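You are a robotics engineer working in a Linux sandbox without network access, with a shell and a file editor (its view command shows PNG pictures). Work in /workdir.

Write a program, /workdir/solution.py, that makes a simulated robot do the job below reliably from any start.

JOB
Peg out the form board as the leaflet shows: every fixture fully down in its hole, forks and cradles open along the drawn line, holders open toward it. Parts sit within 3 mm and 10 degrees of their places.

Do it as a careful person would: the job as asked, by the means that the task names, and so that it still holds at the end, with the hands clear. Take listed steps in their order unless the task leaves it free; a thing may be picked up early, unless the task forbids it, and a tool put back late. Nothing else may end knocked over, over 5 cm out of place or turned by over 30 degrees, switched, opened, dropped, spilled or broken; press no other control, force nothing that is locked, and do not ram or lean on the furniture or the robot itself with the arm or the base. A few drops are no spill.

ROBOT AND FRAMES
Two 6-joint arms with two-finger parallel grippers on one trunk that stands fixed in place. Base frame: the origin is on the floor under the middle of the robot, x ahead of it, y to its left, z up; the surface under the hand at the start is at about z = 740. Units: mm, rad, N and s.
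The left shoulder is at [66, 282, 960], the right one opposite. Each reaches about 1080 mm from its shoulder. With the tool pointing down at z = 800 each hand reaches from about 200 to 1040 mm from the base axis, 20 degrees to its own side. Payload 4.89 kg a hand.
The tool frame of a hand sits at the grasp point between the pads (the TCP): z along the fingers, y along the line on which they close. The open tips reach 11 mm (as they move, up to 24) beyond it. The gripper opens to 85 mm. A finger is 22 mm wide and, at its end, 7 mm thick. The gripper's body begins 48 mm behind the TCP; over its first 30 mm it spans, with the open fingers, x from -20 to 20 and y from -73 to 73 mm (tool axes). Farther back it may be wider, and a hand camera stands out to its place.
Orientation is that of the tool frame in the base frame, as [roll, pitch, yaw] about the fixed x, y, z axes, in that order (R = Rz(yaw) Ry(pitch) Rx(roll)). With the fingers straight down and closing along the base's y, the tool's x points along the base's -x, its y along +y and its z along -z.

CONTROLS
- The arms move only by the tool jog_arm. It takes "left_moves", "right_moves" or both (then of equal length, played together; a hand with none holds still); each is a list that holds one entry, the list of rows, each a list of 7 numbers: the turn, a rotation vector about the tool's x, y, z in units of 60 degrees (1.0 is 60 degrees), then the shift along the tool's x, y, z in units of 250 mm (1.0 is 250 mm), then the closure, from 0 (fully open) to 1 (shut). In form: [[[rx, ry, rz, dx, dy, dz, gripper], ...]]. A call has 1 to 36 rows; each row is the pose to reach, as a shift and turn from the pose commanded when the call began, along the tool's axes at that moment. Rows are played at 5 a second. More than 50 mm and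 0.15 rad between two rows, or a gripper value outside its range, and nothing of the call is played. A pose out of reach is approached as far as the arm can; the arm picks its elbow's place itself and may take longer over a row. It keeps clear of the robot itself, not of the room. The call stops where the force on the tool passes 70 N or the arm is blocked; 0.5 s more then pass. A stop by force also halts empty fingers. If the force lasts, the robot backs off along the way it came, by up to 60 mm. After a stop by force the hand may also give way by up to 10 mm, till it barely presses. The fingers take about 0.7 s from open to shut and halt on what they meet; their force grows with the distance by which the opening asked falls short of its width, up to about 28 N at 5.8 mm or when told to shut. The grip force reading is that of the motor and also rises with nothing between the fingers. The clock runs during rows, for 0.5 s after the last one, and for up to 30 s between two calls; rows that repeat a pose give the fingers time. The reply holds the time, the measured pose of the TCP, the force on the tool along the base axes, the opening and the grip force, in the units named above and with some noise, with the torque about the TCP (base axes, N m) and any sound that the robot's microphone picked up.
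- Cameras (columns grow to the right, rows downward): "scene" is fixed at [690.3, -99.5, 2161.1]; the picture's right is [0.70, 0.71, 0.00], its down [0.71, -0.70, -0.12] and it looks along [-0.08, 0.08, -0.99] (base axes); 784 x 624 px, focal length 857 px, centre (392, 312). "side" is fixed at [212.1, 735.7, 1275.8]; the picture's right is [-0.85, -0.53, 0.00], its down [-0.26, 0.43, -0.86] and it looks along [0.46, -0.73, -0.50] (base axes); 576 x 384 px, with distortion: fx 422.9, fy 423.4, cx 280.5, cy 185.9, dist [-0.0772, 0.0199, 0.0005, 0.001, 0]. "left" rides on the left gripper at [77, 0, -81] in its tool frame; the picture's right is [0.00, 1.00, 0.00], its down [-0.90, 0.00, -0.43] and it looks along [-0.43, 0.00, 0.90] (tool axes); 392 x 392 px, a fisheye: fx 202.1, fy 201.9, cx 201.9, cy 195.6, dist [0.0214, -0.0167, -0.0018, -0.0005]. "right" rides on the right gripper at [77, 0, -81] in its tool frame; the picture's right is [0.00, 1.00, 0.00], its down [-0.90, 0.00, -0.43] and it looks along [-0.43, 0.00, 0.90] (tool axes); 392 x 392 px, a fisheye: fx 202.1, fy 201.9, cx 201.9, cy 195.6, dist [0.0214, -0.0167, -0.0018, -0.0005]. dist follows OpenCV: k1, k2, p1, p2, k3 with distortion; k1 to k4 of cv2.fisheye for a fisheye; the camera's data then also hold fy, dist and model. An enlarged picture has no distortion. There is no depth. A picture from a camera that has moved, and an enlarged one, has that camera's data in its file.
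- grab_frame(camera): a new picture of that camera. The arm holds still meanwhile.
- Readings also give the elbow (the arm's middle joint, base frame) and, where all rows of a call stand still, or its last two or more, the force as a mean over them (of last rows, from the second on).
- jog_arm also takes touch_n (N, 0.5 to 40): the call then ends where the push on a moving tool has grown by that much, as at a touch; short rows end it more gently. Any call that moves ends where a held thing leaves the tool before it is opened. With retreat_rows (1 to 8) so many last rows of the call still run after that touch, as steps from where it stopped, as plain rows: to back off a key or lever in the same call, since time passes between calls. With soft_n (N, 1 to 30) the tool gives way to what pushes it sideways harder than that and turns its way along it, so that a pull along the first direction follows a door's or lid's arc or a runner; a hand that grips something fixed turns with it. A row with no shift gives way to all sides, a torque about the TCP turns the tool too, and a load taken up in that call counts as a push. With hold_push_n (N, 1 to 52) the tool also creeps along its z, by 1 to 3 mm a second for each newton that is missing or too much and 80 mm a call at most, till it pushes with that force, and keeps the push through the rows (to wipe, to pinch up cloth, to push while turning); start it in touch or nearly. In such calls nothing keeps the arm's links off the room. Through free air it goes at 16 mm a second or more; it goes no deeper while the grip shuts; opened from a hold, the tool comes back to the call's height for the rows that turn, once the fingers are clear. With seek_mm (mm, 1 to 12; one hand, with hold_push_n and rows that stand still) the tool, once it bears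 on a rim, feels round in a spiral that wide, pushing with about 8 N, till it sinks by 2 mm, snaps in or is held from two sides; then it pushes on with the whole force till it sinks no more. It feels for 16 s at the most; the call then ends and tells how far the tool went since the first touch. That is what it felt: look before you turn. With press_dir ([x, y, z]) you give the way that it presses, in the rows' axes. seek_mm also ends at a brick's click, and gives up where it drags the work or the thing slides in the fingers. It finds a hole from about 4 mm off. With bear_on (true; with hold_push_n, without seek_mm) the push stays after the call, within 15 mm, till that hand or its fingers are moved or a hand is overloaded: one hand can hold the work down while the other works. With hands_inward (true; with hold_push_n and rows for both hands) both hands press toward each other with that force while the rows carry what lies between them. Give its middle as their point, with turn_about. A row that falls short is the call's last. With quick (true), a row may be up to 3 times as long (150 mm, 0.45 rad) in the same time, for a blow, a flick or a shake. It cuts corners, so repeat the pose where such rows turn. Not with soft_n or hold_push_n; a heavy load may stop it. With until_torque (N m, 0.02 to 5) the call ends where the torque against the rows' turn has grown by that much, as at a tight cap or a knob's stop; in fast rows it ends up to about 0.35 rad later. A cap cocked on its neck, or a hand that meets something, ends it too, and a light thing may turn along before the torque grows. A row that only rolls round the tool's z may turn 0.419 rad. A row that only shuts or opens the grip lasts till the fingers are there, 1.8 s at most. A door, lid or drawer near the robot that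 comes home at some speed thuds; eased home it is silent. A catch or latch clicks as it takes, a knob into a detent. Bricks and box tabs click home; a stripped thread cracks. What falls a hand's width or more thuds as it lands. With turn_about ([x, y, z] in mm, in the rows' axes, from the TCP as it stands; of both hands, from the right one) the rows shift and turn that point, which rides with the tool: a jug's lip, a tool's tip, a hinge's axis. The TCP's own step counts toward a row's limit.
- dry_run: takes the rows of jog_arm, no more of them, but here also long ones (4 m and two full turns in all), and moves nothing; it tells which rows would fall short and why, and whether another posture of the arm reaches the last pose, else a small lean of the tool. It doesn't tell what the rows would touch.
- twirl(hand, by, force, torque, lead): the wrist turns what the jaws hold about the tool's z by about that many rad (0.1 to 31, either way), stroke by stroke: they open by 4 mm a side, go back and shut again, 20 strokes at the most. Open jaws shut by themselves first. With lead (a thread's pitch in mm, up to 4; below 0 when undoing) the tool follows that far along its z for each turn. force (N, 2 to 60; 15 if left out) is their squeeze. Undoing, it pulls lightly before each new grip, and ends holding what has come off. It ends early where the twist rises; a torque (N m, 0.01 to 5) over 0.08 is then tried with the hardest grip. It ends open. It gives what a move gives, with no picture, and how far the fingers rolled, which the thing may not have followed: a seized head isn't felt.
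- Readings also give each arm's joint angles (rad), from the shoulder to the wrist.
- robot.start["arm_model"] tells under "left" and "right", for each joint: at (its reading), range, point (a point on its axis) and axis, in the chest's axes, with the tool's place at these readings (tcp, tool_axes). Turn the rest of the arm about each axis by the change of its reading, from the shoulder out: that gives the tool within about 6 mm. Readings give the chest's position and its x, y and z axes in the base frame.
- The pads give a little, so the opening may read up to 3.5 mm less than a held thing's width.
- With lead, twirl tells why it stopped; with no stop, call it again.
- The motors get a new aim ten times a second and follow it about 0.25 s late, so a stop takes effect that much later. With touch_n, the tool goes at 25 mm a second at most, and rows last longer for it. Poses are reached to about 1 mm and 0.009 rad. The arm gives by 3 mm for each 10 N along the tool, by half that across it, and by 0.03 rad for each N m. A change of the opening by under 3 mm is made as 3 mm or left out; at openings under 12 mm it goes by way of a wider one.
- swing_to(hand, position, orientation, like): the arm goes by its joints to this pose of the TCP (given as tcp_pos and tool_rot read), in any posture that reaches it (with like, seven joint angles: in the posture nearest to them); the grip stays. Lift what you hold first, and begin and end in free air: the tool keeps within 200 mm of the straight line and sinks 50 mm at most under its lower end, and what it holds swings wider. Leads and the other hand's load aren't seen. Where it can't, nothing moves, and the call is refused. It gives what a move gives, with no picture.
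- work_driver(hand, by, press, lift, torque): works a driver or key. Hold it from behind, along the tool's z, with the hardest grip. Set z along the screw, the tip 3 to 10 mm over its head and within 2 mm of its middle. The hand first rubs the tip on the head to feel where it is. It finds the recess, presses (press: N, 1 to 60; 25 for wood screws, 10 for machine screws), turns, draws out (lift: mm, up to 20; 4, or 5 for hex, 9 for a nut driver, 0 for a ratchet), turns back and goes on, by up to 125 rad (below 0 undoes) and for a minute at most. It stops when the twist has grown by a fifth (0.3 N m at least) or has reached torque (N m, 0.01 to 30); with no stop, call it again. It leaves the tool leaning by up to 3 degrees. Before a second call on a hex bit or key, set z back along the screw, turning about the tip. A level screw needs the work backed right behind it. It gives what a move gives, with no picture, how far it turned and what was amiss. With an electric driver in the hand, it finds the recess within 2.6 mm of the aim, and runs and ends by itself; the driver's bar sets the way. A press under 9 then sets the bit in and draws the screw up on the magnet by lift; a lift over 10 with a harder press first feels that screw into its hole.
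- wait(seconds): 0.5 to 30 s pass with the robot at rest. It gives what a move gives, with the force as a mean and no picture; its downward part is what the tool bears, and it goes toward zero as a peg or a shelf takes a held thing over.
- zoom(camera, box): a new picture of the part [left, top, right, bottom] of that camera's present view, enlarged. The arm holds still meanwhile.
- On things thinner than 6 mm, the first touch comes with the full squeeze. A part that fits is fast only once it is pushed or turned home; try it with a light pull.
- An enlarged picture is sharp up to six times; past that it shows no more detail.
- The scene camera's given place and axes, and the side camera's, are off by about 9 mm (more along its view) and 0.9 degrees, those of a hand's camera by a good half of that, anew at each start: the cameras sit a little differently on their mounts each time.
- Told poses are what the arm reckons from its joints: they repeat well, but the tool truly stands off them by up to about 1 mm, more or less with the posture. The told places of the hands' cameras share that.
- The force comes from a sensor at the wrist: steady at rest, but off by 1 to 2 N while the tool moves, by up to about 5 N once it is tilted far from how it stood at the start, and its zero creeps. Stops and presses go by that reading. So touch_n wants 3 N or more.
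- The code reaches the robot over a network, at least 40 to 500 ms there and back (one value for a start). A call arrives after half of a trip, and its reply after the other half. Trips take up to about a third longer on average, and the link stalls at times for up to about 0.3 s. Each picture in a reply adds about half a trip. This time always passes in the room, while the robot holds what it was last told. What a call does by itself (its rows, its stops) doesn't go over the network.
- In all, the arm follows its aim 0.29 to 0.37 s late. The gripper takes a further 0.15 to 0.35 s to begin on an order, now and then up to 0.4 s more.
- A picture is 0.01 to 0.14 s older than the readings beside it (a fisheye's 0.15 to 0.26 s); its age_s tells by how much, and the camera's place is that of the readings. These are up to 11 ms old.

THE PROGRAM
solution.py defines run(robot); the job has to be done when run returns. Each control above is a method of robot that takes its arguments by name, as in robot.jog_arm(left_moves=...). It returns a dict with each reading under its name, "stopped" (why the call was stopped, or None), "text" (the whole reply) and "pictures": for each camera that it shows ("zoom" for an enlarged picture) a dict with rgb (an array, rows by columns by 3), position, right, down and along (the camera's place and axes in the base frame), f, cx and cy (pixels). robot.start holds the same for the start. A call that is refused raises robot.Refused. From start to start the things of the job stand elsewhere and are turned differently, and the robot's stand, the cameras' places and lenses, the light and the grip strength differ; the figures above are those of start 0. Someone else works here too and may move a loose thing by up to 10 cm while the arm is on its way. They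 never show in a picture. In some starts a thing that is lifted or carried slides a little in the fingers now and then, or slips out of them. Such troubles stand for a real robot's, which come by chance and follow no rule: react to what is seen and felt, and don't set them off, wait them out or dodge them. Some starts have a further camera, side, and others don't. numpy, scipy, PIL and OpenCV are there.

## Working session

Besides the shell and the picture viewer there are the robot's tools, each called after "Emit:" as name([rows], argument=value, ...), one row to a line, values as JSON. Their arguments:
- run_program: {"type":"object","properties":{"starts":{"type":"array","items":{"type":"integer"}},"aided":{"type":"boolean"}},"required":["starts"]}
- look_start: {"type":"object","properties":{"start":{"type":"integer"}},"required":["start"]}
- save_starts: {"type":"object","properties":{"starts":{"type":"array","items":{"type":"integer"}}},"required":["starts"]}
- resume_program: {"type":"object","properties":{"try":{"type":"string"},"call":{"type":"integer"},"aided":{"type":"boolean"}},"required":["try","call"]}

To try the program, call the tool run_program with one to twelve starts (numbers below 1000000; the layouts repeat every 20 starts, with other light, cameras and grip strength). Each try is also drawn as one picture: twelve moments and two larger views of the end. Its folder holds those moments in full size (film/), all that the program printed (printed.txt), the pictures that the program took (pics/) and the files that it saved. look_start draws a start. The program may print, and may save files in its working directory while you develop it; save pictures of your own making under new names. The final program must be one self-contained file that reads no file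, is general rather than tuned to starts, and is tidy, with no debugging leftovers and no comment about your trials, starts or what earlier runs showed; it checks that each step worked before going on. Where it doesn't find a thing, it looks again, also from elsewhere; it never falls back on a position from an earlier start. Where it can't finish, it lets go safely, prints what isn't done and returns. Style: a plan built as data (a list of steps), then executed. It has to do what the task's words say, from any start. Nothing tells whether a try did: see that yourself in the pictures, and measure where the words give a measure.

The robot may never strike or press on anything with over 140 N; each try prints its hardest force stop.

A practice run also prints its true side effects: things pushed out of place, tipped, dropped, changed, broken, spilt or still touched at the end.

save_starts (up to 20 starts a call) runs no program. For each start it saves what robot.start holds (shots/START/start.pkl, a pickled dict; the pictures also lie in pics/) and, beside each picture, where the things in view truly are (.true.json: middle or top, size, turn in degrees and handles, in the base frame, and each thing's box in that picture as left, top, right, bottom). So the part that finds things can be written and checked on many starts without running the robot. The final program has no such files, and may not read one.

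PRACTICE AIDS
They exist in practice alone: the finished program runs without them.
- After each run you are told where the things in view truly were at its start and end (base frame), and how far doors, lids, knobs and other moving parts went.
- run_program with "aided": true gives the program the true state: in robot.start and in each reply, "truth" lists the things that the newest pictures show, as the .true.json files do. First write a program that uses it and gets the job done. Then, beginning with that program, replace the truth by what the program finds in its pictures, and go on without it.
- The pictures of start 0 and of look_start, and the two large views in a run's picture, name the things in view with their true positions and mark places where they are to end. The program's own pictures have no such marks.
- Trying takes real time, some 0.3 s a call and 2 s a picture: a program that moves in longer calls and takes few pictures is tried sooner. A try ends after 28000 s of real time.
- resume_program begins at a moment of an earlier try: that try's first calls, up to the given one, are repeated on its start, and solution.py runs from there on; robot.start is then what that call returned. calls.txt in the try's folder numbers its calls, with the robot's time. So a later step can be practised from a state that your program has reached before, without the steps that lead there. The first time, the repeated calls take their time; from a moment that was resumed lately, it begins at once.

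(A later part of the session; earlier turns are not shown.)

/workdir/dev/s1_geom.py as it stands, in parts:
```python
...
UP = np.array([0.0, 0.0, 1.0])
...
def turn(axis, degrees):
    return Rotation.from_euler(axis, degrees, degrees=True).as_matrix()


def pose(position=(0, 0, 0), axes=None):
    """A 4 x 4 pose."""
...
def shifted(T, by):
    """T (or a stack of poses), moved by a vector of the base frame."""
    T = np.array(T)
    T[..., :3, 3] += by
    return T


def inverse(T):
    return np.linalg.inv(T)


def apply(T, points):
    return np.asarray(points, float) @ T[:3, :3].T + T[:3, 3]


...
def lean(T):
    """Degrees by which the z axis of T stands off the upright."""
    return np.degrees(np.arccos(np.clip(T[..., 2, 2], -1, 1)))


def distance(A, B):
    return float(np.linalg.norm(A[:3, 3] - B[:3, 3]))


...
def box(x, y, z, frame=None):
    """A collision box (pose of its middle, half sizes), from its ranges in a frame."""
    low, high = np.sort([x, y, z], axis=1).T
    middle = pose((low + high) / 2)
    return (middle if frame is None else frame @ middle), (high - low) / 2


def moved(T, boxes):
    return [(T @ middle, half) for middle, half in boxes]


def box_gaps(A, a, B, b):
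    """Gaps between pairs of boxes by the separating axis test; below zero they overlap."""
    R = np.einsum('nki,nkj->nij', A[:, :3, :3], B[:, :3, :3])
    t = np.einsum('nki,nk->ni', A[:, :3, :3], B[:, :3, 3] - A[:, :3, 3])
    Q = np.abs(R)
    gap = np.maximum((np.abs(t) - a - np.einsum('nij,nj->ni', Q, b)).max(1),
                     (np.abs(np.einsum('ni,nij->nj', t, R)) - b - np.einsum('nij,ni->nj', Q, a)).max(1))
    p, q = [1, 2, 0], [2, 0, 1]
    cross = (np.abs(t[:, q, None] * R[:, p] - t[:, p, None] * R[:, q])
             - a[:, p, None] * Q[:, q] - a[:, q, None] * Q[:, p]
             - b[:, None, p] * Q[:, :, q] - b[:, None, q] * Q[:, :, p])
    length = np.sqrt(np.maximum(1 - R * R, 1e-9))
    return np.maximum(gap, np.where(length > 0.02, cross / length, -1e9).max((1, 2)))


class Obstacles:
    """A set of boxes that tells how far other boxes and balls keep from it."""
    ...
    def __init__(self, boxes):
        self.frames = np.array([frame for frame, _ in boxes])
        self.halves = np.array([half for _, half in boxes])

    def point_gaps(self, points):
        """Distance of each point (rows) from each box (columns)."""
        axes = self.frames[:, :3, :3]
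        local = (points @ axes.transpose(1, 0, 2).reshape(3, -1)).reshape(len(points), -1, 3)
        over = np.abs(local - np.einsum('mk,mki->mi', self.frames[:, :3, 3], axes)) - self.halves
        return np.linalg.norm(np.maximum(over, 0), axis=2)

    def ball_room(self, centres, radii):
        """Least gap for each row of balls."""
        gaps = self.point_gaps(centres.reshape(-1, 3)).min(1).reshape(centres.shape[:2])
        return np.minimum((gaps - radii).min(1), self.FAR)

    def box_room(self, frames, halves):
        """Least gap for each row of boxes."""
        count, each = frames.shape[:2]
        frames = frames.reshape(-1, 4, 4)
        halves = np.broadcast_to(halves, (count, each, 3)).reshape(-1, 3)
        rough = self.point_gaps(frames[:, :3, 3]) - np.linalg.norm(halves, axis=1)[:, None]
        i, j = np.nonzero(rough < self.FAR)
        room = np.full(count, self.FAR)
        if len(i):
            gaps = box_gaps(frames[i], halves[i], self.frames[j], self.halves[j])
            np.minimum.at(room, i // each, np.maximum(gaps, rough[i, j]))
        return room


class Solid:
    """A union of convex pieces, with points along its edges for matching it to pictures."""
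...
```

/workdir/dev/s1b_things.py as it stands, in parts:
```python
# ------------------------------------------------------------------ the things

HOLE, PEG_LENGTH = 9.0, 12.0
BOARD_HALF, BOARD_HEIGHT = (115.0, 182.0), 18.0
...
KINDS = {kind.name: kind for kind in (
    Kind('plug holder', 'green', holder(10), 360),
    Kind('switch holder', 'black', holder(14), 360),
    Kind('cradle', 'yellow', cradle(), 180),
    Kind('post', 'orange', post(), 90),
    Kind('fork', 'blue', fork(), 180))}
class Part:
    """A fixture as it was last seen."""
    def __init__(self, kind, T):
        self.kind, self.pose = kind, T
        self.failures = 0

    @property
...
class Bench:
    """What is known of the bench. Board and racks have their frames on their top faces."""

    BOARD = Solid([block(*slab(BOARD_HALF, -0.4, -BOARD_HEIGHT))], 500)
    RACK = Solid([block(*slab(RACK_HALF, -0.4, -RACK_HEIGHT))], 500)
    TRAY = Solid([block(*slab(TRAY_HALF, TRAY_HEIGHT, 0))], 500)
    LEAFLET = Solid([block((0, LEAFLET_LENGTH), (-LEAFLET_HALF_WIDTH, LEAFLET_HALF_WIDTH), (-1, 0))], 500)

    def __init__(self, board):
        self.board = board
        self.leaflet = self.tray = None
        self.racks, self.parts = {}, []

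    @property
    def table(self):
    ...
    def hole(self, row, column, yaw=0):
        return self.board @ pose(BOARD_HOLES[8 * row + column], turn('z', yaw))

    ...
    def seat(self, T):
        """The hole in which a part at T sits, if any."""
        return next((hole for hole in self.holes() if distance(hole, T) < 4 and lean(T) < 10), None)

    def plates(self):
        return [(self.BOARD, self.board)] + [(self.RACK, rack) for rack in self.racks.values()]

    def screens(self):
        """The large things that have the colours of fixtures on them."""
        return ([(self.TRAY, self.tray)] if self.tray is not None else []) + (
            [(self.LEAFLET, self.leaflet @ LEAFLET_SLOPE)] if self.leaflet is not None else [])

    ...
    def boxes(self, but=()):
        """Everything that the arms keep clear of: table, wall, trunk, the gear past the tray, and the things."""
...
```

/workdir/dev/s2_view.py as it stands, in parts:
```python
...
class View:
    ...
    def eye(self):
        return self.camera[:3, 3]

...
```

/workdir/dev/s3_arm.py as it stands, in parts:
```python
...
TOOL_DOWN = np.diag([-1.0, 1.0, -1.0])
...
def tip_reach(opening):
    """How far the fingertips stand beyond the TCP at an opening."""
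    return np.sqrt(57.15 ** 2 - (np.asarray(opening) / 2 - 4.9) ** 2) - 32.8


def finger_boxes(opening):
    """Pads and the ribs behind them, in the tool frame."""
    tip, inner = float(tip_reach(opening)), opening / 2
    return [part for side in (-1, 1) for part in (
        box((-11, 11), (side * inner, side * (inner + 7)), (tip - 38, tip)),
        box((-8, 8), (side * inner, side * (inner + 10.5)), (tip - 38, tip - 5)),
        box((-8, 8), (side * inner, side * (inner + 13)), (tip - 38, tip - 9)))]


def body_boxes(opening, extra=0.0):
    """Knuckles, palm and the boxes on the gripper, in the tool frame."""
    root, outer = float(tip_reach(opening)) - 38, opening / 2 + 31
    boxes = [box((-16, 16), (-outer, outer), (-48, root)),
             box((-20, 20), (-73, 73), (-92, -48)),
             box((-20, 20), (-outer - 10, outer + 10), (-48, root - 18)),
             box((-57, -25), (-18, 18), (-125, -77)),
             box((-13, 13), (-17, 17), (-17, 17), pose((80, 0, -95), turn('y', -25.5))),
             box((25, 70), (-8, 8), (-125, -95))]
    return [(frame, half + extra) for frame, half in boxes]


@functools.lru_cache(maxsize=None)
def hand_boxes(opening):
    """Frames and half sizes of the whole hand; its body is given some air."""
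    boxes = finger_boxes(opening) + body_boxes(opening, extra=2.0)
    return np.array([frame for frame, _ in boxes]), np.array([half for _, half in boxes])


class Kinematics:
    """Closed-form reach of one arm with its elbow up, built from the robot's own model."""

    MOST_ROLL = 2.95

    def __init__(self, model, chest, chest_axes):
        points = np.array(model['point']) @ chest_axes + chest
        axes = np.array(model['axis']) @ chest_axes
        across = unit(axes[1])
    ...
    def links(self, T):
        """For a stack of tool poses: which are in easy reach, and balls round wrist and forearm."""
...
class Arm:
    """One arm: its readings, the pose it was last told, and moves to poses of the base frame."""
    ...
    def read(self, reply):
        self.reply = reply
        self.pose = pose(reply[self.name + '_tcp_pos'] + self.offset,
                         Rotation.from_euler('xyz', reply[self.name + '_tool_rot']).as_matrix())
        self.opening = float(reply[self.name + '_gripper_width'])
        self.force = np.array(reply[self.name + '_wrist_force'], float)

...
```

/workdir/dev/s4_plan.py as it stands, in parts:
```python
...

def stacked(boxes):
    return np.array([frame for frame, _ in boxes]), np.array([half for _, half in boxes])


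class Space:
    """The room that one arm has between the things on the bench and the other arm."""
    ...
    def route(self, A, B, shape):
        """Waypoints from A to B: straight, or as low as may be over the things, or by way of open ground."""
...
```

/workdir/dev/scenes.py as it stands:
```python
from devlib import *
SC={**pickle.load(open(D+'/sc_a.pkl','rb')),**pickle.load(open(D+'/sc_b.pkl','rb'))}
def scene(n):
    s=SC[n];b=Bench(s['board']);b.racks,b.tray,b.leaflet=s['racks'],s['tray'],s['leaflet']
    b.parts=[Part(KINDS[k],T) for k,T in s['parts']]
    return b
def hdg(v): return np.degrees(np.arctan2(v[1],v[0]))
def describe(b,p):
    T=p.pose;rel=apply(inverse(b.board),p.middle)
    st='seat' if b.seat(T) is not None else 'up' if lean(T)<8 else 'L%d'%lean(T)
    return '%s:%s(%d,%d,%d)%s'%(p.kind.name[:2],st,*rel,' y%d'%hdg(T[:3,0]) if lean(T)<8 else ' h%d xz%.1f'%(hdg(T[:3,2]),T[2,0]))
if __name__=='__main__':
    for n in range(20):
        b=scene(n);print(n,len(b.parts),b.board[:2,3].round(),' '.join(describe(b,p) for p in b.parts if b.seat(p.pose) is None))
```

```bash
cd /workdir/dev; grep -n -i "until_torque\|seek_mm\|touch_n" x_man*.py | cut -c1-260; python3 - <<'EOF'
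import re
s=open('s3_arm.py').read()
old=s[s.index('def finger_boxes'):s.index('def body_boxes')]
new='''def finger_boxes(opening, travel=0.0):
    """Pads and the ribs behind them, in the tool frame; with travel, all that each sweeps as it opens by so much."""
    tip, inner = float(tip_reach(opening)), opening / 2
    return [box((-half, half), (side * inner, side * (inner + travel + thick)), (tip - 38, tip - short))
            for side in (-1, 1) for half, thick, short in ((11, 7, 0), (8, 10.5, 5), (8, 13, 9))]


'''
s=s.replace(old,new)
old=s[s.index('@functools.lru_cache(maxsize=None)\ndef hand_boxes'):s.index('class Kinematics')]
new='''def hand_boxes(opening, travel=0.0):
    """The whole hand; its body is given some air."""
    return finger_boxes(opening, travel) + body_boxes(opening + 2 * travel, extra=2.0)


'''
s=s.replace(old,new)
open('s3_arm.py','w').write(s)
s=open('s1_geom.py').read()
s=s.replace('''    def box_room(self, frames, halves):
        """Least gap for each row of boxes."""''','''    def box_room(self, frames, halves, far=FAR):
        """Least gap for each row of boxes; gaps over far are not told apart."""''').replace("rough < self.FAR","rough < far").replace("room = np.full(count, self.FAR)","room = np.full(count, float(far))")
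s=s.replace('''    def ball_room(self''','''    def near(self, point, reach):
        """Those of the boxes that come within reach of a point."""
        keep = self.point_gaps(point[None])[0] < reach
        return Obstacles(list(zip(self.frames[keep], self.halves[keep])))

    def ball_room(self''')
s=s.replace('''        self.frames = np.array([frame for frame, _ in boxes])
        self.halves = np.array([half for _, half in boxes])
''','''        self.frames, self.halves = stacked(boxes)
''').replace('''def box_gaps(''','''def stacked(boxes):
    return np.array([frame for frame, _ in boxes]), np.array([half for _, half in boxes])


def box_gaps(''')
open('s1_geom.py','w').write(s)
s=open('s4_plan.py').read()
s=s.replace('''def stacked(boxes):
    return np.array([frame for frame, _ in boxes]), np.array([half for _, half in boxes])


''','')
open('s4_plan.py','w').write(s)
EOF
cat > s4b_grasp.py <<'EOF'
# ------------------------------------------------------------------ ways to hold and to move a fixture

Grasps = collections.namedtuple('Grasps', 'tool width cost seats family')
Goal = collections.namedtuple('Goal', 'pose cost in_hole')
Move = collections.namedtuple('Move', 'cost arm part grasp width opening goal')
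BACK_OFF, LIFT, RELEASE_TRAVEL = 45.0, 22.0, 3.5
MOST_TILT = 72


def extents(solid, frame):
    """How far the solid reaches along -y and +y of a frame, on a millimetre grid in its x-z plane."""
    grid = np.arange(-40, 40) + 0.5
    start = apply(frame, [(x, 0, z) for x in grid for z in grid]) @ solid.planes[:, :3].T + solid.planes[:, 3]
    rate = solid.planes[:, :3] @ frame[:3, 1]
    cut = -start / np.where(np.abs(rate) < 1e-6, 1e-6, rate)
    low = np.maximum.reduceat(np.where(rate <= -1e-6, cut, -np.inf), solid.first_plane, axis=1)
    high = np.minimum.reduceat(np.where(rate > -1e-6, cut, np.inf), solid.first_plane, axis=1)
    return (np.where(high > low, low, np.inf).min(1).reshape(80, 80),
            np.where(high > low, high, -np.inf).max(1).reshape(80, 80))


def pinches(solid, frame):
    """Yields the firm pinches with the tool's axes along a frame: fingertips, width, contact area and its middle."""
    low, high = extents(solid, frame)
    for x, z in itertools.product(range(20, 61, 2), range(14, 71, 2)):
        met, firm = np.s_[x - 13:x + 13, :z + 2], np.s_[x - 10:x + 10, :z - 1]
        one, two = low[met].min(), high[met].max()
        patches = [np.argwhere(low[firm] < one + 0.55), np.argwhere(high[firm] > two - 0.55)]
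        if min(map(len, patches)) < 12 or np.isfinite(high[x - 17:x + 17, :max(z - 35, 0)]).any():
            continue
        area, shared = cv2.intersectConvexConvex(*[cv2.convexHull(patch.astype(np.float32)) for patch in patches])
        if area > 8:
            moments = cv2.moments(shared)
            middle = (x - 49.5 + moments['m10'] / moments['m00'], 0, moments['m01'] / moments['m00'] - 39.5)
            yield np.array([x - 40, (one + two) / 2, z - 40]), round(two - one), area, np.array(middle)


@functools.lru_cache(maxsize=None)
def grasps(kind):
    """All ways to hold a part: the tool's pose in its frame, and whether the fingers then let it go into a hole."""
    rows = []
    sides = [np.eye(3), turn('x', 90)] + ([] if kind.is_round else [turn('z', 90)])
    for family, (side, angle) in enumerate(itertools.product(sides, range(0, 360, 15))):
        frame = pose(kind.solid.middle, side @ TOOL_DOWN @ turn('y', angle))
        across = abs(frame[2, 1]) < 0.5
        for tips, width, area, middle in pinches(kind.solid, frame):
            tool = frame @ pose(tips - UP * tip_reach(width))
            lever = np.linalg.norm(apply(frame, middle)[:2])
            cost = (min(1.2 * np.exp(-area / 120), 0.7) + 0.03 * lever + 0.005 * abs(middle[0] - tips[0])
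                    + 0.5 * np.exp((middle[2] - tips[2]) / 6))
            seats = across and apply(frame, tips)[2] - 11 * abs(frame[2, 0]) > 2 and frame[2, 2] < -0.2
            for yaw in range(0, 180, 15) if kind.is_round and across else (0,):
                rows.append((pose(axes=turn('z', yaw)) @ tool, width, cost, seats, 2 * (180 * family + yaw) + seats))
    return Grasps(*(np.array(column) for column in zip(*rows)))


def backed(tool):
    return tool @ pose((0, 0, -BACK_OFF))


def tilt_cost(tools):
    tilt = 180 - lean(tools)
    return np.where(tilt < MOST_TILT, 0.4 * (tilt / 45) ** 2, np.inf)


def room_cost(room):
    return np.where(room > 1, 0.9 * np.exp((1 - np.maximum(room, 1)) / 2), np.inf)


def twist_needed(bench, part):
    """How far, in degrees either way, the peg of a part may stand off where it is thought to."""
    peg_hidden = part.kind.is_round and lean(part.pose) < 30 and bench.seat(part.pose) is None
    return 50 if peg_hidden else 15 if part.kind.is_round else 0


class Planner:
    """Finds the cheapest way for one arm to take a part and to put it at one of several goals."""

    def __init__(self, arm, bench, part, shunned):
        self.arm, self.bench, self.part, self.shunned = arm, bench, part, shunned
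        self.space = Space(arm, bench, but=[part])

    def shun_cost(self, tools):
        """Poses near those that have failed count against a move."""
        cost = np.zeros(len(tools))
        for T in self.shunned:
            alike = np.sum(tools[:, :3, :3] * T[:3, :3], axis=(1, 2)) > 2.85
            cost += 0.8 * alike * np.exp(-np.linalg.norm(tools[:, :3, 3] - T[:3, 3], axis=1) / 15)
        return cost

    def room(self, tools, widths, travels):
        """Least gap round the hand at each tool pose, and backed off or raised from it."""
        room = np.zeros(len(tools))
        for width, travel in set(zip(widths, travels)):
            k = (widths == width) & (travels == travel)
            poses = np.concatenate([tools[k], backed(tools[k]), shifted(tools[k], LIFT * UP)])
            room[k] = self.space.room(poses, stacked(hand_boxes(width, travel))).reshape(3, -1).min(0)
        return room

    def holds(self):
        """The best few grasps from each direction that fit where the part is, with finger travel and cost."""
        every = grasps(self.part.kind)
        tools = self.part.pose @ every.tool
        plain = every.cost + tilt_cost(tools)
        near = self.space.obstacles.near(self.part.middle, 80)
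        costs = np.full((len(tools), 2), np.inf)
        travels = np.array([5.0, 2.5])
        for width, (n, travel) in itertools.product(np.unique(every.width), enumerate(travels)):
            k = np.flatnonzero(np.isfinite(plain) & (every.width == width))
            if len(k):
                frames, halves = stacked(finger_boxes(width, travel))
                costs[k, n] = plain[k] + 0.4 * n + room_cost(near.box_room(tools[k, None] @ frames, halves, 9))
        order = np.argsort(costs.min(1))[:np.isfinite(costs.min(1)).sum()]
        index = np.array([k for family in np.unique(every.family[order])
                          for k in order[every.family[order] == family][:12:4]] * 2, int)
        tight = costs[index].argmin(1)
        held = every.tool[index]
        held[len(held) // 2:] = held[len(held) // 2:] @ pose(axes=turn('z', 180))
        tools = self.part.pose @ held
        cost = (plain[index] + 0.4 * tight + room_cost(self.room(tools, every.width[index], travels[tight]))
                + self.shun_cost(tools))
        k = np.isfinite(cost)
        return held[k], every.width[index][k], travels[tight][k], every.seats[index][k], cost[k]

    def best(self, goals, to_beat):
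        """The cheapest move under a cost, or None."""
        held, widths, travels, seats, costs = self.holds()
        kinematics = self.arm.kinematics
        in_hole = np.array([goal.in_hole for goal in goals])
        i, j = np.nonzero(seats[:, None] | ~in_hole)
        places = np.array([goal.pose for goal in goals])[j]
        starts, ends = self.part.pose @ held[i], places @ held[i]
        bound = (costs[i] + np.array([goal.cost for goal in goals])[j] + tilt_cost(ends) + self.shun_cost(ends)
                 + 0.02 * (np.abs(kinematics.roll(starts)) + np.abs(kinematics.roll(ends))))
        bound[~kinematics.links(ends)[0]] = np.inf
        order, found = np.argsort(bound), None
        twist = twist_needed(self.bench, self.part)
        for batch in np.split(order, range(150, len(order), 150)):
            batch = batch[bound[batch] < to_beat]
            if not len(batch):
                break
            room = np.min([self.room(places[batch] @ pose(axes=turn('z', yaw)) @ held[i[batch]], widths[i[batch]],
                                     np.full(len(batch), RELEASE_TRAVEL)) for yaw in {-twist, 0, twist}], axis=0)
            for cost, k in sorted(zip(bound[batch] + room_cost(room), batch))[:8]:
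                n = i[k]
                move = Move(cost, self.arm, self.part, held[n], widths[n], widths[n] + 2 * travels[n], goals[j[k]])
                if cost < to_beat and self.has_routes(move):
                    found, to_beat = move, cost
        return found

    def has_routes(self, move):
        start, end = move.part.pose @ move.grasp, move.goal.pose @ move.grasp
        load = moved(inverse(move.grasp), move.part.kind.boxes)
        return (self.space.route(self.arm.rest, backed(start), stacked(hand_boxes(move.opening))) is not None
                and self.space.route(shifted(start, LIFT * UP), shifted(end, LIFT * UP),
                                     stacked(hand_boxes(move.width) + load)) is not None)


def clear_goals(bench, part, goals):
    """Those goals at which the part would keep clear of the other parts."""
    others = Obstacles([b for other in bench.parts if other is not part for b in moved(other.pose, other.kind.boxes)]
                       + [box((-200, 170), (-300, 300), (0, 1250))])
    frames, halves = stacked(part.kind.boxes)
    room = others.box_room(np.array([goal.pose for goal in goals])[:, None] @ frames, halves)
    return [goal for goal, gap in zip(goals, room) if gap > (3 if goal.in_hole else 25)]


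def hole_goals(holes, step, cost):
    return [Goal(hole @ pose(axes=turn('z', yaw)), cost(hole), True) for hole in holes for yaw in range(0, 360, step)]


def table_goals(bench, part, cost):
    """Ways to lay a part flat on the open table before the board; best with its head toward the nearer arm."""
    side = np.sign(part.middle[1] - bench.board[1, 3])
    goals = []
    for y, heading, roll in itertools.product((110, 0, 200), (90, 45, 135, 0, 180), range(0, 360, 90)):
        axes = turn('z', side * heading) @ turn('y', 90) @ turn('z', roll)
        height = 1 - (part.kind.solid.corners @ axes[2]).min()
        place = pose((-205, side * y, height)) @ pose(axes=axes) @ pose(-part.kind.solid.middle[2] * UP)
        goals.append(Goal(bench.table @ place, cost + abs(heading - 90) / 150 + abs(y - 110) / 1000, False))
    return goals


def cheapest_move(arms, bench, choices, shunned):
    """The best move for any of the (part, goals) choices; the search ends at one that is good enough."""
    best = None
    for part, goals in choices:
        goals = clear_goals(bench, part, goals)
        for arm in arms:
            if goals and arm.side * (part.middle[1] - bench.board[1, 3]) > -200:
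                best = Planner(arm, bench, part, shunned).best(goals, best.cost if best else np.inf) or best
        if best and best.cost < 1.0:
            break
    return best
EOF
cat > t_gr.py <<'EOF'
from scenes import *
for k in KINDS.values():
    t=time.time();g=grasps(k);print(k.name,len(g.cost),g.seats.sum(),dict(zip(*[x.tolist() for x in np.unique(g.width,return_counts=True)])),'%.1fs'%(time.time()-t),g.cost.min().round(2))
EOF
python3 t_gr.py
```

```text
x_man.py:25:    go(a,shifted(T,(0,0,-25)),'touch closed',touch_n=4); log(a.reply['text'])
x_man.py:28:    a.set_opening(34); go(a,shifted(T,(0,0,-25)),'touch 34',touch_n=4)
x_man.py:43:        go(a,shifted(K,(0,0,-3)),' down',touch_n=8)
x_man.py:49:    go(a,shifted(K,(0,0,-3)),' down',touch_n=4)
x_man.py:50:    a._play([a.told]*3,hold_push_n=12,seek_mm=5); rep(a,'seek'); log(a.reply['text'])
x_man2.py:30:        go(a,shifted(T,(0,0,90))); go(a,shifted(T,(0,0,35))); pic(a,tag+' pre',P[:3,3]); go(a,T,touch_n=6); a.set_opening(0); rep(a,'closed'); pic(a,tag+' closed',P[:3,3])
x_man2.py:35:        go(a,shifted(T,(0,0,-3)),' down',touch_n=5); pic(a,tag+' down',Q[:3,3]+[0,0,20])
x_man2.py:47:    a._play([a.told]*3,hold_push_n=10,seek_mm=5,press_dir=(a.told[:3,:3].T@-UP).tolist()); rep(a,'seek',T); pic(a,'seek',Q[:3,3]+[0,0,20])
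x_man2.py:57:    a._play(rows,hold_push_n=4,press_dir=[0,0,1],until_torque=0.08); rep(a,'twist',T); log(a.reply['text'].split('\n')[-1],a.reply['right_ft_torque']); pic(a,'twist',Q[:3,3]+[0,0,20])
x_man2.py:67:        a._play(rows,hold_push_n=4,press_dir=(a.told[:3,:3].T@-UP).tolist(),until_torque=0.15); rep(a,'twist',T); pic(a,'twist',Q[:3,3]+[0,0,20])
plug holder 16036 3508 {8: 154, 20: 6680, 22: 6400, 30: 1064, 42: 1738} 6.2s 0.03
switch holder 15859 3543 {3: 12, 8: 144, 16: 4, 22: 6545, 28: 6680, 30: 1756, 42: 718} 5.7s 0.03
cradle 16000 3222 {8: 204, 20: 2347, 21: 4365, 26: 6218, 27: 1344, 39: 1522} 5.4s 0.04
post 41324 11568 {8: 912, 14: 4152, 15: 24, 19: 11688, 20: 21408, 41: 20, 53: 3120} 4.1s 0.54
fork 14484 3942 {8: 202, 9: 137, 10: 239, 11: 454, 12: 5222, 20: 6166, 44: 18, 56: 2046} 4.6s 0.06
```

```bash
cd /workdir/dev; cat >> s4b_grasp.py <<'EOF'


def next_move(arms, bench, targets, shunned):
    """A move toward filling one of the open targets: straight in, by way of a spare hole or the table, or
    clearing something else out of the way. None if there is no such move."""
    kind = KINDS[targets[0].kind]
    holes = [bench.hole(*target.place) for target in targets]
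    used = {target.place[:2] for step in LEAFLET for target in step}
    spare = [bench.hole(*place) for place in itertools.product(range(5), range(8)) if place not in used]
    to_target = lambda T: min(distance(T, hole) for hole in holes)

    def goals(part):
        if bench.on_board(part):
            return hole_goals(holes, kind.symmetry, lambda hole: 0.0) + hole_goals(spare, 90, lambda hole: 3.0)
        return (hole_goals(holes, kind.symmetry, lambda hole: 0.0) + table_goals(bench, part, 2.0)
                + hole_goals(spare, 90, lambda hole: 0.7 + to_target(hole) / 400))

    loose = [part for part in bench.parts if not bench.is_fitted(part)]
    wanted = sorted((part for part in loose if part.kind is kind),
                    key=lambda part: (not bench.on_board(part), bench.seat(part.pose) is None, lean(part.pose) > 30))
    move = cheapest_move(arms, bench, [(part, goals(part)) for part in wanted], shunned)
    if move is None and wanted:
        crowding = lambda part: min(distance(part.pose, T) for T in holes + [other.pose for other in wanted])
        for part in sorted((part for part in loose if part.kind is not kind and crowding(part) < 110), key=crowding):
            aside = table_goals(bench, part, 0.5) + hole_goals(spare, 90, lambda hole: np.exp(2 - to_target(hole) / 45))
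            move = move or cheapest_move(arms, bench, [(part, aside)], shunned)
    return move
EOF
python3 - <<'EOF'
s=open('s1b_things.py').read()
s=s.replace('''# ------------------------------------------------------------------ the things
''','''# ------------------------------------------------------------------ the leaflet

# A place is a row (0 nearest the robot), a column (0 on the right) and the yaw of the fixture's own x axis.
Target = collections.namedtuple('Target', 'kind place')
LEAFLET = [[Target(kind, (row, column, yaw)) for row, column in holes] for kind, yaw, holes in (
    ('plug holder', -90, [(0, 7), (2, 7), (4, 7)]),
    ('switch holder', 90, [(0, 0), (2, 0), (4, 0)]),
    ('cradle', 90, [(2, 6), (4, 6)]),
    ('post', 0, [(0, 2), (0, 4), (4, 2), (4, 4)]),
    ('fork', 90, [(0, 5), (2, 1), (2, 3), (2, 5)]),
    ('fork', 0, [(1, 4), (3, 2), (3, 4)]))]


# ------------------------------------------------------------------ the things
''')
s=s.replace('''        self.kind, self.pose = kind, T
        self.failures = 0
''','''        self.kind, self.pose = kind, T
''')
s=s.replace('''    def plates(self):''','''    def on_board(self, part):
        return self.seat(part.pose) is not None and abs(part.pose[1, 3] - self.board[1, 3]) < BOARD_HALF[1]

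    def fills(self, part, target):
        """Whether the part sits fully down at the target, the right way round."""
        off, half = inverse(self.hole(*target.place)) @ part.pose, part.kind.symmetry / 2
        yaw = (np.degrees(np.arctan2(off[1, 0], off[0, 0])) + half) % (2 * half) - half
        return (part.kind.name == target.kind and np.linalg.norm(off[:3, 3]) < 3 and lean(off) < 8
                and (part.kind.is_round or abs(yaw) < 15))

    def is_fitted(self, part):
        return any(self.fills(part, target) for step in LEAFLET for target in step)

    def unfilled(self, targets):
        return [target for target in targets if not any(self.fills(part, target) for part in self.parts)]

    def plates(self):''')
s=s.replace("    LEAFLET = Solid(","    SHEET = Solid(").replace("self.LEAFLET,","self.SHEET,")
open('s1b_things.py','w').write(s)
EOF
cat > t_plan.py <<'EOF'
from scenes import *
class FakeRobot:
    def __init__(s,n):
        s.start=pickle.load(open(f'/workdir/shots/{n}/start.pkl','rb'))
def arms_for(n):
    r=FakeRobot(n);return [Arm(r,'left'),Arm(r,'right')]
def tell(b,m):
    st,en=m.part.pose@m.grasp,m.goal.pose@m.grasp
    rel=apply(inverse(b.board),m.goal.pose[:3,3])
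    fin=b.is_fitted(Part(m.part.kind,m.goal.pose))
    tip=apply(st,(0,0,tip_reach(m.width)));
    return '%s %s -> %s(%d,%d) c%.2f w%d/%d tilt %d/%d tipz %.0f'%(m.arm.name[0],describe(b,m.part),'T' if fin else 'spare' if m.goal.in_hole else 'table',*rel[:2].round(),m.cost,m.width,m.opening,round(180-lean(st)),round(180-lean(en)),apply(m.grasp,(0,0,tip_reach(m.width)))[2])
def play(n,b=None,verbose=True,steps=LEAFLET):
    b=b or scene(n);arms=arms_for(n);t=time.time();count=0
    for step in steps:
        for _ in range(14):
            op=b.unfilled(step)
            if not op: break
            m=next_move(arms,b,op,[])
            if m is None: print('  NO MOVE',step[0].kind,[describe(b,p) for p in b.parts if p.kind.name==step[0].kind and not b.is_fitted(p)]);break
            count+=1
            if verbose and (m.cost>1.3 or '-v' in sys.argv): print('  ',tell(b,m))
            m.part.pose=m.goal.pose if m.goal.in_hole else shifted(m.goal.pose,-UP)
    print(n,'moves',count,'left',sum(len(b.unfilled(s)) for s in steps),'%.0fs'%(time.time()-t),flush=True)
if __name__=='__main__':
    for n in [int(a) for a in sys.argv[1:] if a[0]!='-']: play(n)
EOF
export OMP_NUM_THREADS=1 OPENBLAS_NUM_THREADS=1; ls ../shots | head -30 | tr '\n' ' '; python3 t_plan.py 0 -v
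```

```text
0 1 10 11 12 13 14 15 16 17 18 19 2 3 4 5 6 7 8 9    l pl:seat(27,244,12) y-90 -> T(90,157) c0.20 w22/32 tilt 0/0 tipz 7
   l pl:up(-117,311,3) y-7 -> T(-90,158) c0.38 w20/30 tilt 1/0 tipz 15
   l pl:L89(-86,420,-7) h102 xz-0.0 -> T(0,158) c2.01 w22/32 tilt 44/45 tipz 13
   l sw:seat(-84,244,12) y-179 -> T(-90,-157) c0.19 w28/38 tilt 1/0 tipz 9
   l sw:seat(83,294,11) y179 -> T(0,-158) c0.19 w28/38 tilt 0/0 tipz 9
   l sw:L90(30,405,-4) h88 xz0.0 -> table(-205,101) c2.46 w22/32 tilt 1/0 tipz 9
   r sw:L89(-205,110,-4) h89 xz0.0 -> table(-205,101) c2.41 w22/32 tilt 0/0 tipz 11
   r sw:L89(-205,110,-4) h89 xz0.0 -> table(-205,101) c2.41 w22/32 tilt 0/0 tipz 11
   r sw:L89(-205,110,-4) h89 xz0.0 -> table(-205,101) c2.41 w22/32 tilt 0/0 tipz 11
   r sw:L89(-205,110,-4) h89 xz0.0 -> table(-205,101) c2.41 w22/32 tilt 0/0 tipz 11
   r sw:L89(-205,110,-4) h89 xz0.0 -> table(-205,101) c2.41 w22/32 tilt 0/0 tipz 11
   r sw:L89(-205,110,-4) h89 xz0.0 -> table(-205,101) c2.41 w22/32 tilt 0/0 tipz 11
   r sw:L89(-205,110,-4) h89 xz0.0 -> table(-205,101) c2.41 w22/32 tilt 0/0 tipz 11
   r sw:L89(-205,110,-4) h89 xz0.0 -> table(-205,101) c2.41 w22/32 tilt 0/0 tipz 11
   r sw:L89(-205,110,-4) h89 xz0.0 -> table(-205,101) c2.41 w22/32 tilt 0/0 tipz 11
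   r sw:L89(-205,110,-4) h89 xz0.0 -> table(-205,101) c2.41 w22/32 tilt 0/0 tipz 11
   r sw:L89(-205,110,-4) h89 xz0.0 -> table(-205,101) c2.41 w22/32 tilt 0/0 tipz 11
   l cr:seat(-28,244,11) y0 -> T(0,112) c0.27 w21/31 tilt 0/0 tipz 8
   l cr:L90(153,233,-4) h21 xz-1.0 -> table(-205,192) c2.87 w20/30 tilt 2/0 tipz 2
   l cr:L89(-205,200,-5) h89 xz-1.0 -> T(90,112) c1.55 w21/31 tilt 45/45 tipz 16
   r po:up(-102,-212,7) y42 -> T(-90,23) c0.84 w19/29 tilt 15/15 tipz 22
   r po:up(61,-211,8) y64 -> T(90,23) c0.83 w19/29 tilt 15/15 tipz 22
   r po:L90(-157,-347,-8) h-172 xz-0.2 -> table(-205,-96) c3.32 w53/63 tilt 11/0 tipz 15
   r po:L89(-205,-109,-8) h-90 xz-0.0 -> T(90,-68) c1.96 w19/29 tilt 45/45 tipz 31
   r po:L91(-97,-394,-8) h-176 xz0.4 -> table(-205,-96) c3.37 w53/63 tilt 6/15 tipz 14
   r po:L89(-205,-109,-8) h-90 xz-0.0 -> T(-90,-68) c1.96 w19/29 tilt 45/45 tipz 31
   r fo:seat(-84,-295,19) y89 -> T(-90,68) c0.19 w20/30 tilt 0/0 tipz 10
   r fo:seat(-28,-345,19) y89 -> T(0,-112) c0.35 w12/22 tilt 0/0 tipz 10
   r fo:seat(-28,-244,19) y0 -> T(0,68) c0.16 w20/30 tilt 1/0 tipz 10
   r fo:seat(27,-345,19) y89 -> T(0,-22) c0.37 w20/30 tilt 0/0 tipz 12
   r fo:seat(27,-295,19) y89 -> T(45,-68) c0.34 w20/30 tilt 0/0 tipz 12
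   r fo:seat(83,-345,19) y0 -> T(45,22) c0.30 w20/30 tilt 0/0 tipz 12
   r fo:seat(83,-295,19) y0 -> T(-45,22) c0.15 w20/30 tilt 0/0 tipz 10
0 moves 33 left 1 50s
```

```bash
cd /workdir/dev; python3 - <<'EOF'
s=open('s4b_grasp.py').read()
s=s.replace("fingertips, width, contact area and its middle.","fingertips, width, the contact's radius\n    and its middle.")
s=s.replace("min(map(len, patches)) < 12","min(map(len, patches)) < 9")
s=s.replace('''        if area > 8:
            moments = cv2.moments(shared)
            middle = (x - 49.5 + moments['m10'] / moments['m00'], 0, moments['m01'] / moments['m00'] - 39.5)
            yield np.array([x - 40, (one + two) / 2, z - 40]), round(two - one), area, np.array(middle)
''','''        if area > 4:
            m = cv2.moments(shared)
            middle = np.array([x - 49.5 + m['m10'] / m['m00'], 0, m['m01'] / m['m00'] - 39.5])
            radius = np.sqrt((m['mu20'] + m['mu02']) / m['m00'])
            yield np.array([x - 40, (one + two) / 2, z - 40]), round(two - one), radius, middle
''')
s=s.replace("for tips, width, area, middle in","for tips, width, radius, middle in").replace("min(1.2 * np.exp(-area / 120), 0.7)","1.5 * np.exp(-radius / 3.5)")
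s=s.replace("plain = every.cost + tilt_cost(tools)","plain = every.cost + tilt_cost(tools) * (3 if lean(self.part.pose) < 15 else 1)")
old=s[s.index('def table_goals'):s.index('def cheapest_move')]
new='''def table_goals(bench, part, cost):
    """Ways to lay a part flat on the open table before the board; best with its head toward the nearer arm."""
    side = np.sign(part.middle[1] - bench.board[1, 3])
    present = np.degrees(np.arctan2(part.pose[2, 1], -part.pose[2, 0])) if part.kind.is_round else 0
    goals = []
    for y, heading, roll in itertools.product((110, 0, 200), (90, 45, 135, 0, 180), range(0, 360, 90)):
        axes = turn('z', side * heading) @ turn('y', 90) @ turn('z', present + roll)
        height = 1 - (part.kind.solid.corners @ axes[2]).min()
        place = bench.table @ pose((-205, side * y, height), axes) @ pose(-part.kind.solid.middle)
        futile = 3.0 if distance(place, part.pose) < 15 else 0.0
        goals.append(Goal(place, cost + futile + abs(heading - 90) / 150 + abs(y - 110) / 1000, False))
    return goals


'''
s=s.replace(old,new).replace("table_goals(bench, part, 2.0)","table_goals(bench, part, 2.8)")
open('s4b_grasp.py','w').write(s)
EOF
export OMP_NUM_THREADS=1 OPENBLAS_NUM_THREADS=1; python3 t_plan.py 0 -v | grep -v fo: & python3 t_plan.py 1 > /tmp/p1.txt; wait; cat /tmp/p1.txt
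```

```text
   l pl:seat(27,244,12) y-90 -> T(90,157) c0.30 w22/32 tilt 0/0 tipz 7
   l pl:up(-117,311,3) y-7 -> T(0,158) c0.46 w22/32 tilt 1/0 tipz 15
   l pl:L89(-86,420,-7) h102 xz-0.0 -> T(-90,158) c1.80 w22/32 tilt 44/45 tipz 13
   l sw:seat(-84,244,12) y-179 -> T(-90,-157) c0.32 w28/38 tilt 1/0 tipz 7
   l sw:seat(83,294,11) y179 -> T(0,-158) c0.30 w28/38 tilt 0/0 tipz 9
   l sw:L90(30,405,-4) h88 xz0.0 -> spare(90,-112) c2.51 w22/32 tilt 60/30 tipz 11
   r sw:seat(90,-112,9) y-90 -> T(90,-158) c0.36 w28/38 tilt 0/0 tipz 7
   l cr:seat(-28,244,11) y0 -> T(0,112) c0.37 w21/31 tilt 0/0 tipz 8
   l cr:L90(153,233,-4) h21 xz-1.0 -> table(-205,102) c3.58 w20/30 tilt 2/0 tipz -6
   r cr:L89(-205,110,-5) h89 xz-1.0 -> T(90,112) c1.55 w21/31 tilt 45/45 tipz 15
   r po:up(61,-211,8) y64 -> T(-90,23) c1.02 w19/29 tilt 0/0 tipz 22
   r po:up(-102,-212,7) y42 -> T(90,23) c1.03 w19/29 tilt 0/0 tipz 22
   r po:L90(-157,-347,-8) h-172 xz-0.2 -> table(-205,15) c3.92 w14/24 tilt 4/4 tipz 22
   r po:L89(-205,0,-8) h-90 xz-0.2 -> T(-90,-68) c2.20 w14/24 tilt 30/60 tipz 17
   r po:L91(-97,-394,-8) h-176 xz0.4 -> table(-205,-96) c4.30 w53/63 tilt 9/9 tipz 14
   r po:L89(-205,-109,-8) h-90 xz0.4 -> T(90,-68) c2.29 w14/24 tilt 60/30 tipz 12
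0 moves 23 left 0 46s
   l pl:L90(-163,343,-7) h-168 xz-0.0 -> table(-205,101) c3.44 w22/32 tilt 0/0 tipz 11
   l pl:L89(-205,110,-8) h90 xz0.0 -> T(0,157) c1.79 w22/32 tilt 30/60 tipz 15
   l pl:L89(154,313,-7) h-39 xz-0.0 -> table(-205,101) c3.48 w22/32 tilt 1/0 tipz 11
   l pl:L89(-205,110,-8) h90 xz0.0 -> T(-90,157) c1.79 w22/32 tilt 30/60 tipz 15
   l pl:L89(113,204,-6) h-10 xz1.0 -> table(-205,101) c3.83 w20/30 tilt 0/0 tipz 29
   r pl:L89(-205,110,-7) h90 xz1.0 -> T(90,158) c1.60 w20/30 tilt 45/45 tipz 15
   l sw:L89(1,413,-6) h54 xz-1.0 -> spare(90,-113) c2.38 w28/38 tilt 45/45 tipz 15
   l sw:L89(-66,203,-6) h-12 xz1.0 -> table(-205,101) c4.96 w16/26 tilt 29/30 tipz 8
   r sw:L89(-205,110,-7) h90 xz1.0 -> spare(90,-113) c2.40 w28/38 tilt 45/45 tipz 15
   r sw:seat(90,-112,9) y-179 -> spare(45,-158) c3.31 w28/38 tilt 0/0 tipz 7
   r sw:seat(45,-157,9) y-179 -> spare(45,-158) c3.31 w28/38 tilt 0/0 tipz 7
   r sw:seat(45,-157,9) y-179 -> spare(45,-158) c3.31 w28/38 tilt 0/0 tipz 7
   r sw:seat(45,-157,9) y-179 -> spare(45,-158) c3.31 w28/38 tilt 0/0 tipz 7
   r sw:seat(45,-157,9) y-179 -> spare(45,-158) c3.31 w28/38 tilt 0/0 tipz 7
   r sw:seat(45,-157,9) y-179 -> spare(45,-158) c3.31 w28/38 tilt 0/0 tipz 7
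   r sw:seat(45,-157,9) y-179 -> spare(45,-158) c3.31 w28/38 tilt 0/0 tipz 7
   r sw:seat(45,-157,9) y-179 -> spare(45,-158) c3.31 w28/38 tilt 0/0 tipz 7
   r sw:seat(45,-157,9) y-179 -> spare(45,-158) c3.31 w28/38 tilt 0/0 tipz 7
   l po:L57(103,-195,0) h88 xz-0.4 -> T(-90,-68) c1.67 w19/29 tilt 27/30 tipz 30
1 moves 33 left 1 61s
```

```bash
cd /workdir/dev; python3 - <<'EOF'
s=open('s4b_grasp.py').read()
s=s.replace("if area > 4:","if area > 7:")
old=s[s.index('def next_move'):]
new='''def next_move(arms, bench, targets, shunned):
    """A move toward filling one of the open targets: straight in, by way of a spare hole or the table, or
    clearing something else out of the way. None if there is no such move."""
    kind = KINDS[targets[0].kind]
    holes = [bench.hole(*target.place) for target in targets]
    used = {target.place[:2] for step in LEAFLET for target in step}
    spare = [bench.hole(*place) for place in itertools.product(range(5), range(8)) if place not in used]
    to_target = lambda T: min(distance(T, hole) for hole in holes)
    home = hole_goals(holes, kind.symmetry, lambda hole: 0.0)
    halfway = hole_goals(spare, 90, lambda hole: 0.7 + to_target(hole) / 400)
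    aside = hole_goals(spare, 90, lambda hole: np.exp(2 - to_target(hole) / 45))

    loose = [part for part in bench.parts if not bench.is_fitted(part)]
    wanted = sorted((part for part in loose if part.kind is kind),
                    key=lambda part: (not bench.on_board(part), bench.seat(part.pose) is None, lean(part.pose) > 30))
    crowding = lambda part: min(distance(part.pose, T) for T in holes + [other.pose for other in wanted])
    others = sorted((part for part in loose if part.kind is not kind and crowding(part) < 110), key=crowding)
    options = [[(part, home if bench.on_board(part) else home + halfway + table_goals(bench, part, 2.8))
                for part in wanted]]
    options += [[(part, aside + table_goals(bench, part, 1.5))] for part in others]
    return next(filter(None, (cheapest_move(arms, bench, choices, shunned) for choices in options)), None) if wanted else None
'''
s=s.replace(old,new)
open('s4b_grasp.py','w').write(s)
EOF
export OMP_NUM_THREADS=1 OPENBLAS_NUM_THREADS=1; sed -i 's/m.cost>1.3/m.cost>2.45 or m.part.kind.name!=step[0].kind/' t_plan.py; python3 t_plan.py {1..10} > /tmp/p0.txt & python3 t_plan.py {11..19} > /tmp/p1.txt; wait; cat /tmp/p0.txt /tmp/p1.txt
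```

```text
   l pl:L90(-163,343,-7) h-168 xz-0.0 -> table(-205,101) c3.44 w22/32 tilt 0/0 tipz 11
   l pl:L89(154,313,-7) h-39 xz-0.0 -> table(-205,101) c3.48 w22/32 tilt 1/0 tipz 11
   l pl:L89(113,204,-6) h-10 xz1.0 -> table(-205,101) c3.83 w20/30 tilt 0/0 tipz 29
   l sw:L89(-66,203,-6) h-12 xz1.0 -> table(-205,101) c5.42 w42/52 tilt 1/0 tipz 9
   r po:L57(103,-195,0) h88 xz-0.4 -> spare(-90,112) c1.68 w19/29 tilt 27/30 tipz 30
1 moves 26 left 0 58s
   r po:L90(-156,-339,-8) h-174 xz-1.0 -> table(-205,14) c3.85 w14/24 tilt 5/5 tipz 18
2 moves 20 left 0 16s
   r fo:seat(-27,-344,19) y91 -> spare(-45,-158) c0.40 w20/30 tilt 0/0 tipz 12
   r fo:seat(-83,-294,19) y90 -> spare(-90,-113) c0.26 w20/30 tilt 0/0 tipz 10
  NO MOVE post ['po:L90(-89,-382,-7) h-164 xz-0.8']
3 moves 20 left 1 20s
   l sw:L89(172,369,-4) h12 xz-0.0 -> table(-205,101) c3.34 w22/32 tilt 0/0 tipz 9
   l sw:L89(-205,110,-4) h89 xz0.0 -> spare(90,-112) c2.50 w22/32 tilt 60/30 tipz 11
   l cr:L90(-153,306,-6) h165 xz0.0 -> table(-205,102) c3.42 w26/36 tilt 0/0 tipz 9
4 moves 22 left 0 18s
   l pl:L89(49,412,-8) h118 xz-0.0 -> table(-205,101) c3.61 w22/32 tilt 0/0 tipz 5
   l pl:L89(-205,109,-8) h90 xz-0.0 -> spare(-45,158) c2.61 w22/32 tilt 30/60 tipz 15
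   l sw:L89(13,200,-4) h-20 xz0.0 -> spare(90,-112) c3.75 w22/32 tilt 30/60 tipz 20
   l cr:L89(159,283,-7) h-24 xz0.0 -> table(-205,102) c3.46 w26/36 tilt 1/0 tipz 11
5 moves 24 left 0 20s
   l pl:L89(-22,421,-6) h89 xz-1.0 -> table(-205,101) c3.78 w30/40 tilt 0/0 tipz 15
   l sw:L89(162,364,-4) h13 xz0.0 -> table(-205,101) c3.31 w22/32 tilt 0/0 tipz 11
   l cr:L89(156,263,-4) h22 xz-1.0 -> table(-205,102) c3.43 w21/31 tilt 1/0 tipz 10
6 moves 22 left 0 21s
   l sw:L90(87,432,-4) h80 xz-0.0 -> spare(90,-112) c2.50 w22/32 tilt 60/30 tipz 11
7 moves 20 left 0 35s
   l sw:L89(163,212,-3) h5 xz-0.0 -> table(-205,101) c3.84 w30/40 tilt 0/0 tipz 15
   l cr:L88(3,201,-7) h-24 xz-0.0 -> table(-205,102) c4.73 w27/37 tilt 16/15 tipz 14
8 moves 21 left 0 24s
   l pl:L93(122,219,-6) h-2 xz0.0 -> table(-205,101) c3.48 w22/32 tilt 4/0 tipz 15
   l pl:L89(-205,109,-8) h90 xz0.0 -> table(-205,191) c3.75 w22/32 tilt 15/15 tipz 15
   l pl:L89(-205,199,-8) h90 xz0.0 -> spare(-45,157) c2.61 w22/32 tilt 60/30 tipz 11
   l sw:L90(53,409,-3) h98 xz-0.0 -> spare(-45,-112) c2.55 w22/32 tilt 31/60 tipz 15
   l po:L58(-110,-197,0) h102 xz-0.3 -> spare(-90,113) c1.53 w14/24 tilt 19/45 tipz 14
9 moves 24 left 0 29s
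   l pl:L89(171,301,-7) h12 xz-1.0 -> table(-205,101) c4.06 w30/40 tilt 15/15 tipz 15
   l sw:L90(-38,416,-4) h98 xz0.0 -> spare(90,-112) c2.49 w22/32 tilt 45/45 tipz 13
   l cr:L89(-15,202,-7) h-23 xz-0.0 -> table(-205,103) c4.82 w27/37 tilt 16/15 tipz 14
   r po:L90(1,-428,-8) h-85 xz0.4 -> table(-205,-96) c3.90 w14/24 tilt 5/5 tipz 24
10 moves 23 left 0 22s
   l pl:L89(72,204,-7) h-98 xz-0.0 -> table(-205,101) c3.50 w22/32 tilt 1/0 tipz 11
   l sw:L90(136,349,-7) h-32 xz-1.0 -> table(-205,101) c3.41 w28/38 tilt 0/0 tipz 11
   l cr:L89(168,242,-7) h9 xz0.0 -> table(-205,102) c3.59 w26/36 tilt 1/0 tipz 11
11 moves 22 left 0 54s
   l sw:L90(153,248,-3) h-35 xz-0.0 -> table(-205,101) c3.71 w22/32 tilt 0/0 tipz 25
   l sw:L89(151,284,-7) h-6 xz-1.0 -> table(-205,101) c3.40 w28/38 tilt 1/0 tipz 19
12 moves 21 left 0 17s
   l sw:L50(102,201,-2) h-98 xz0.8 -> T(0,-158) c2.89 w28/33 tilt 7/45 tipz 22
   l sw:L90(-139,203,-6) h-144 xz-1.0 -> table(-205,101) c3.51 w28/38 tilt 1/0 tipz 21
   r sw:L89(-204,110,-7) h89 xz-1.0 -> spare(45,-112) c2.48 w28/38 tilt 45/45 tipz 15
   l cr:L90(-29,410,-4) h113 xz-1.0 -> spare(45,112) c2.45 w21/31 tilt 30/60 tipz 17
13 moves 23 left 0 20s
   l pl:L90(-168,335,-6) h173 xz1.0 -> table(-205,101) c3.37 w20/30 tilt 0/0 tipz 11
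   l pl:L90(-155,261,-6) h173 xz1.0 -> table(-205,101) c3.37 w20/30 tilt 0/0 tipz 11
   l sw:L90(2,409,-4) h95 xz0.0 -> table(-205,101) c3.42 w22/32 tilt 0/0 tipz 1
   r sw:L89(-205,110,-4) h89 xz0.0 -> spare(90,-112) c2.48 w22/32 tilt 60/30 tipz 11
   l cr:L90(-30,204,-7) h-28 xz-0.0 -> table(-210,195) c5.61 w27/37 tilt 15/15 tipz 14
   r po:L90(154,-209,-8) h18 xz-1.0 -> table(-205,-96) c3.83 w14/24 tilt 8/8 tipz 18
   r po:L89(-205,-110,-8) h-90 xz-1.0 -> T(90,-68) c2.49 w14/24 tilt 60/30 tipz 11
14 moves 25 left 0 22s
   l sw:L90(-158,355,-3) h145 xz0.0 -> table(-205,101) c3.31 w22/32 tilt 1/0 tipz 11
   r sw:L89(-205,110,-4) h90 xz0.0 -> spare(90,-112) c2.48 w22/32 tilt 60/30 tipz 11
   l sw:L89(148,349,-4) h-4 xz0.0 -> table(-205,101) c3.34 w22/32 tilt 0/0 tipz 9
   r sw:L89(-205,110,-4) h90 xz0.0 -> spare(-45,-158) c2.52 w22/32 tilt 45/45 tipz 13
15 moves 24 left 0 30s
   l sw:L89(130,213,-7) h2 xz-1.0 -> table(-205,101) c3.41 w28/38 tilt 1/0 tipz 13
   r po:L90(-159,-350,-7) h169 xz-0.9 -> table(-205,-96) c3.68 w14/24 tilt 4/4 tipz 18
16 moves 22 left 0 21s
   l sw:L89(70,411,-7) h93 xz1.0 -> table(-205,191) c3.89 w28/38 tilt 1/0 tipz -7
   l sw:L89(-205,200,-7) h89 xz1.0 -> table(-205,101) c3.46 w28/38 tilt 0/0 tipz 19
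   l sw:L90(38,430,-7) h106 xz-1.0 -> table(-205,191) c3.78 w30/40 tilt 1/0 tipz 15
   l sw:L89(-205,200,-7) h89 xz-1.0 -> table(-205,101) c3.47 w28/38 tilt 0/0 tipz 15
   r sw:L89(-205,110,-7) h89 xz-1.0 -> spare(45,-112) c2.48 w28/38 tilt 45/45 tipz 15
17 moves 24 left 0 26s
   l sw:L89(170,363,-7) h19 xz1.0 -> table(-205,101) c3.42 w28/38 tilt 1/0 tipz 19
   r po:L90(150,-254,-8) h-1 xz-1.0 -> table(-205,-95) c3.67 w14/24 tilt 2/2 tipz 18
18 moves 21 left 0 21s
   l sw:L89(-104,418,-7) h99 xz-1.0 -> spare(90,-112) c2.46 w28/38 tilt 44/45 tipz 13
   l sw:L90(-166,255,-3) h178 xz0.0 -> table(-205,101) c3.29 w22/32 tilt 0/0 tipz 9
   r sw:L89(-204,110,-4) h89 xz0.0 -> spare(45,-158) c2.48 w22/32 tilt 60/30 tipz 11
   l sw:L90(149,246,-6) h12 xz-1.0 -> table(-205,191) c3.49 w28/38 tilt 0/0 tipz 19
   l sw:L89(-204,200,-7) h89 xz-1.0 -> table(-205,101) c3.44 w28/38 tilt 0/0 tipz 11
   l cr:L90(100,202,-3) h-15 xz0.3 -> table(-205,192) c3.98 w27/37 tilt 17/0 tipz 13
   l cr:L89(-204,200,-7) h89 xz-0.0 -> table(-205,102) c3.44 w26/36 tilt 0/0 tipz 11
   r po:L90(-166,-238,-8) h176 xz-1.0 -> table(-195,-100) c4.02 w14/24 tilt 5/5 tipz 18
   r po:L89(-205,-109,-8) h-135 xz-1.0 -> table(-220,-110) c4.35 w14/24 tilt 5/5 tipz 22
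19 moves 29 left 0 33s
```

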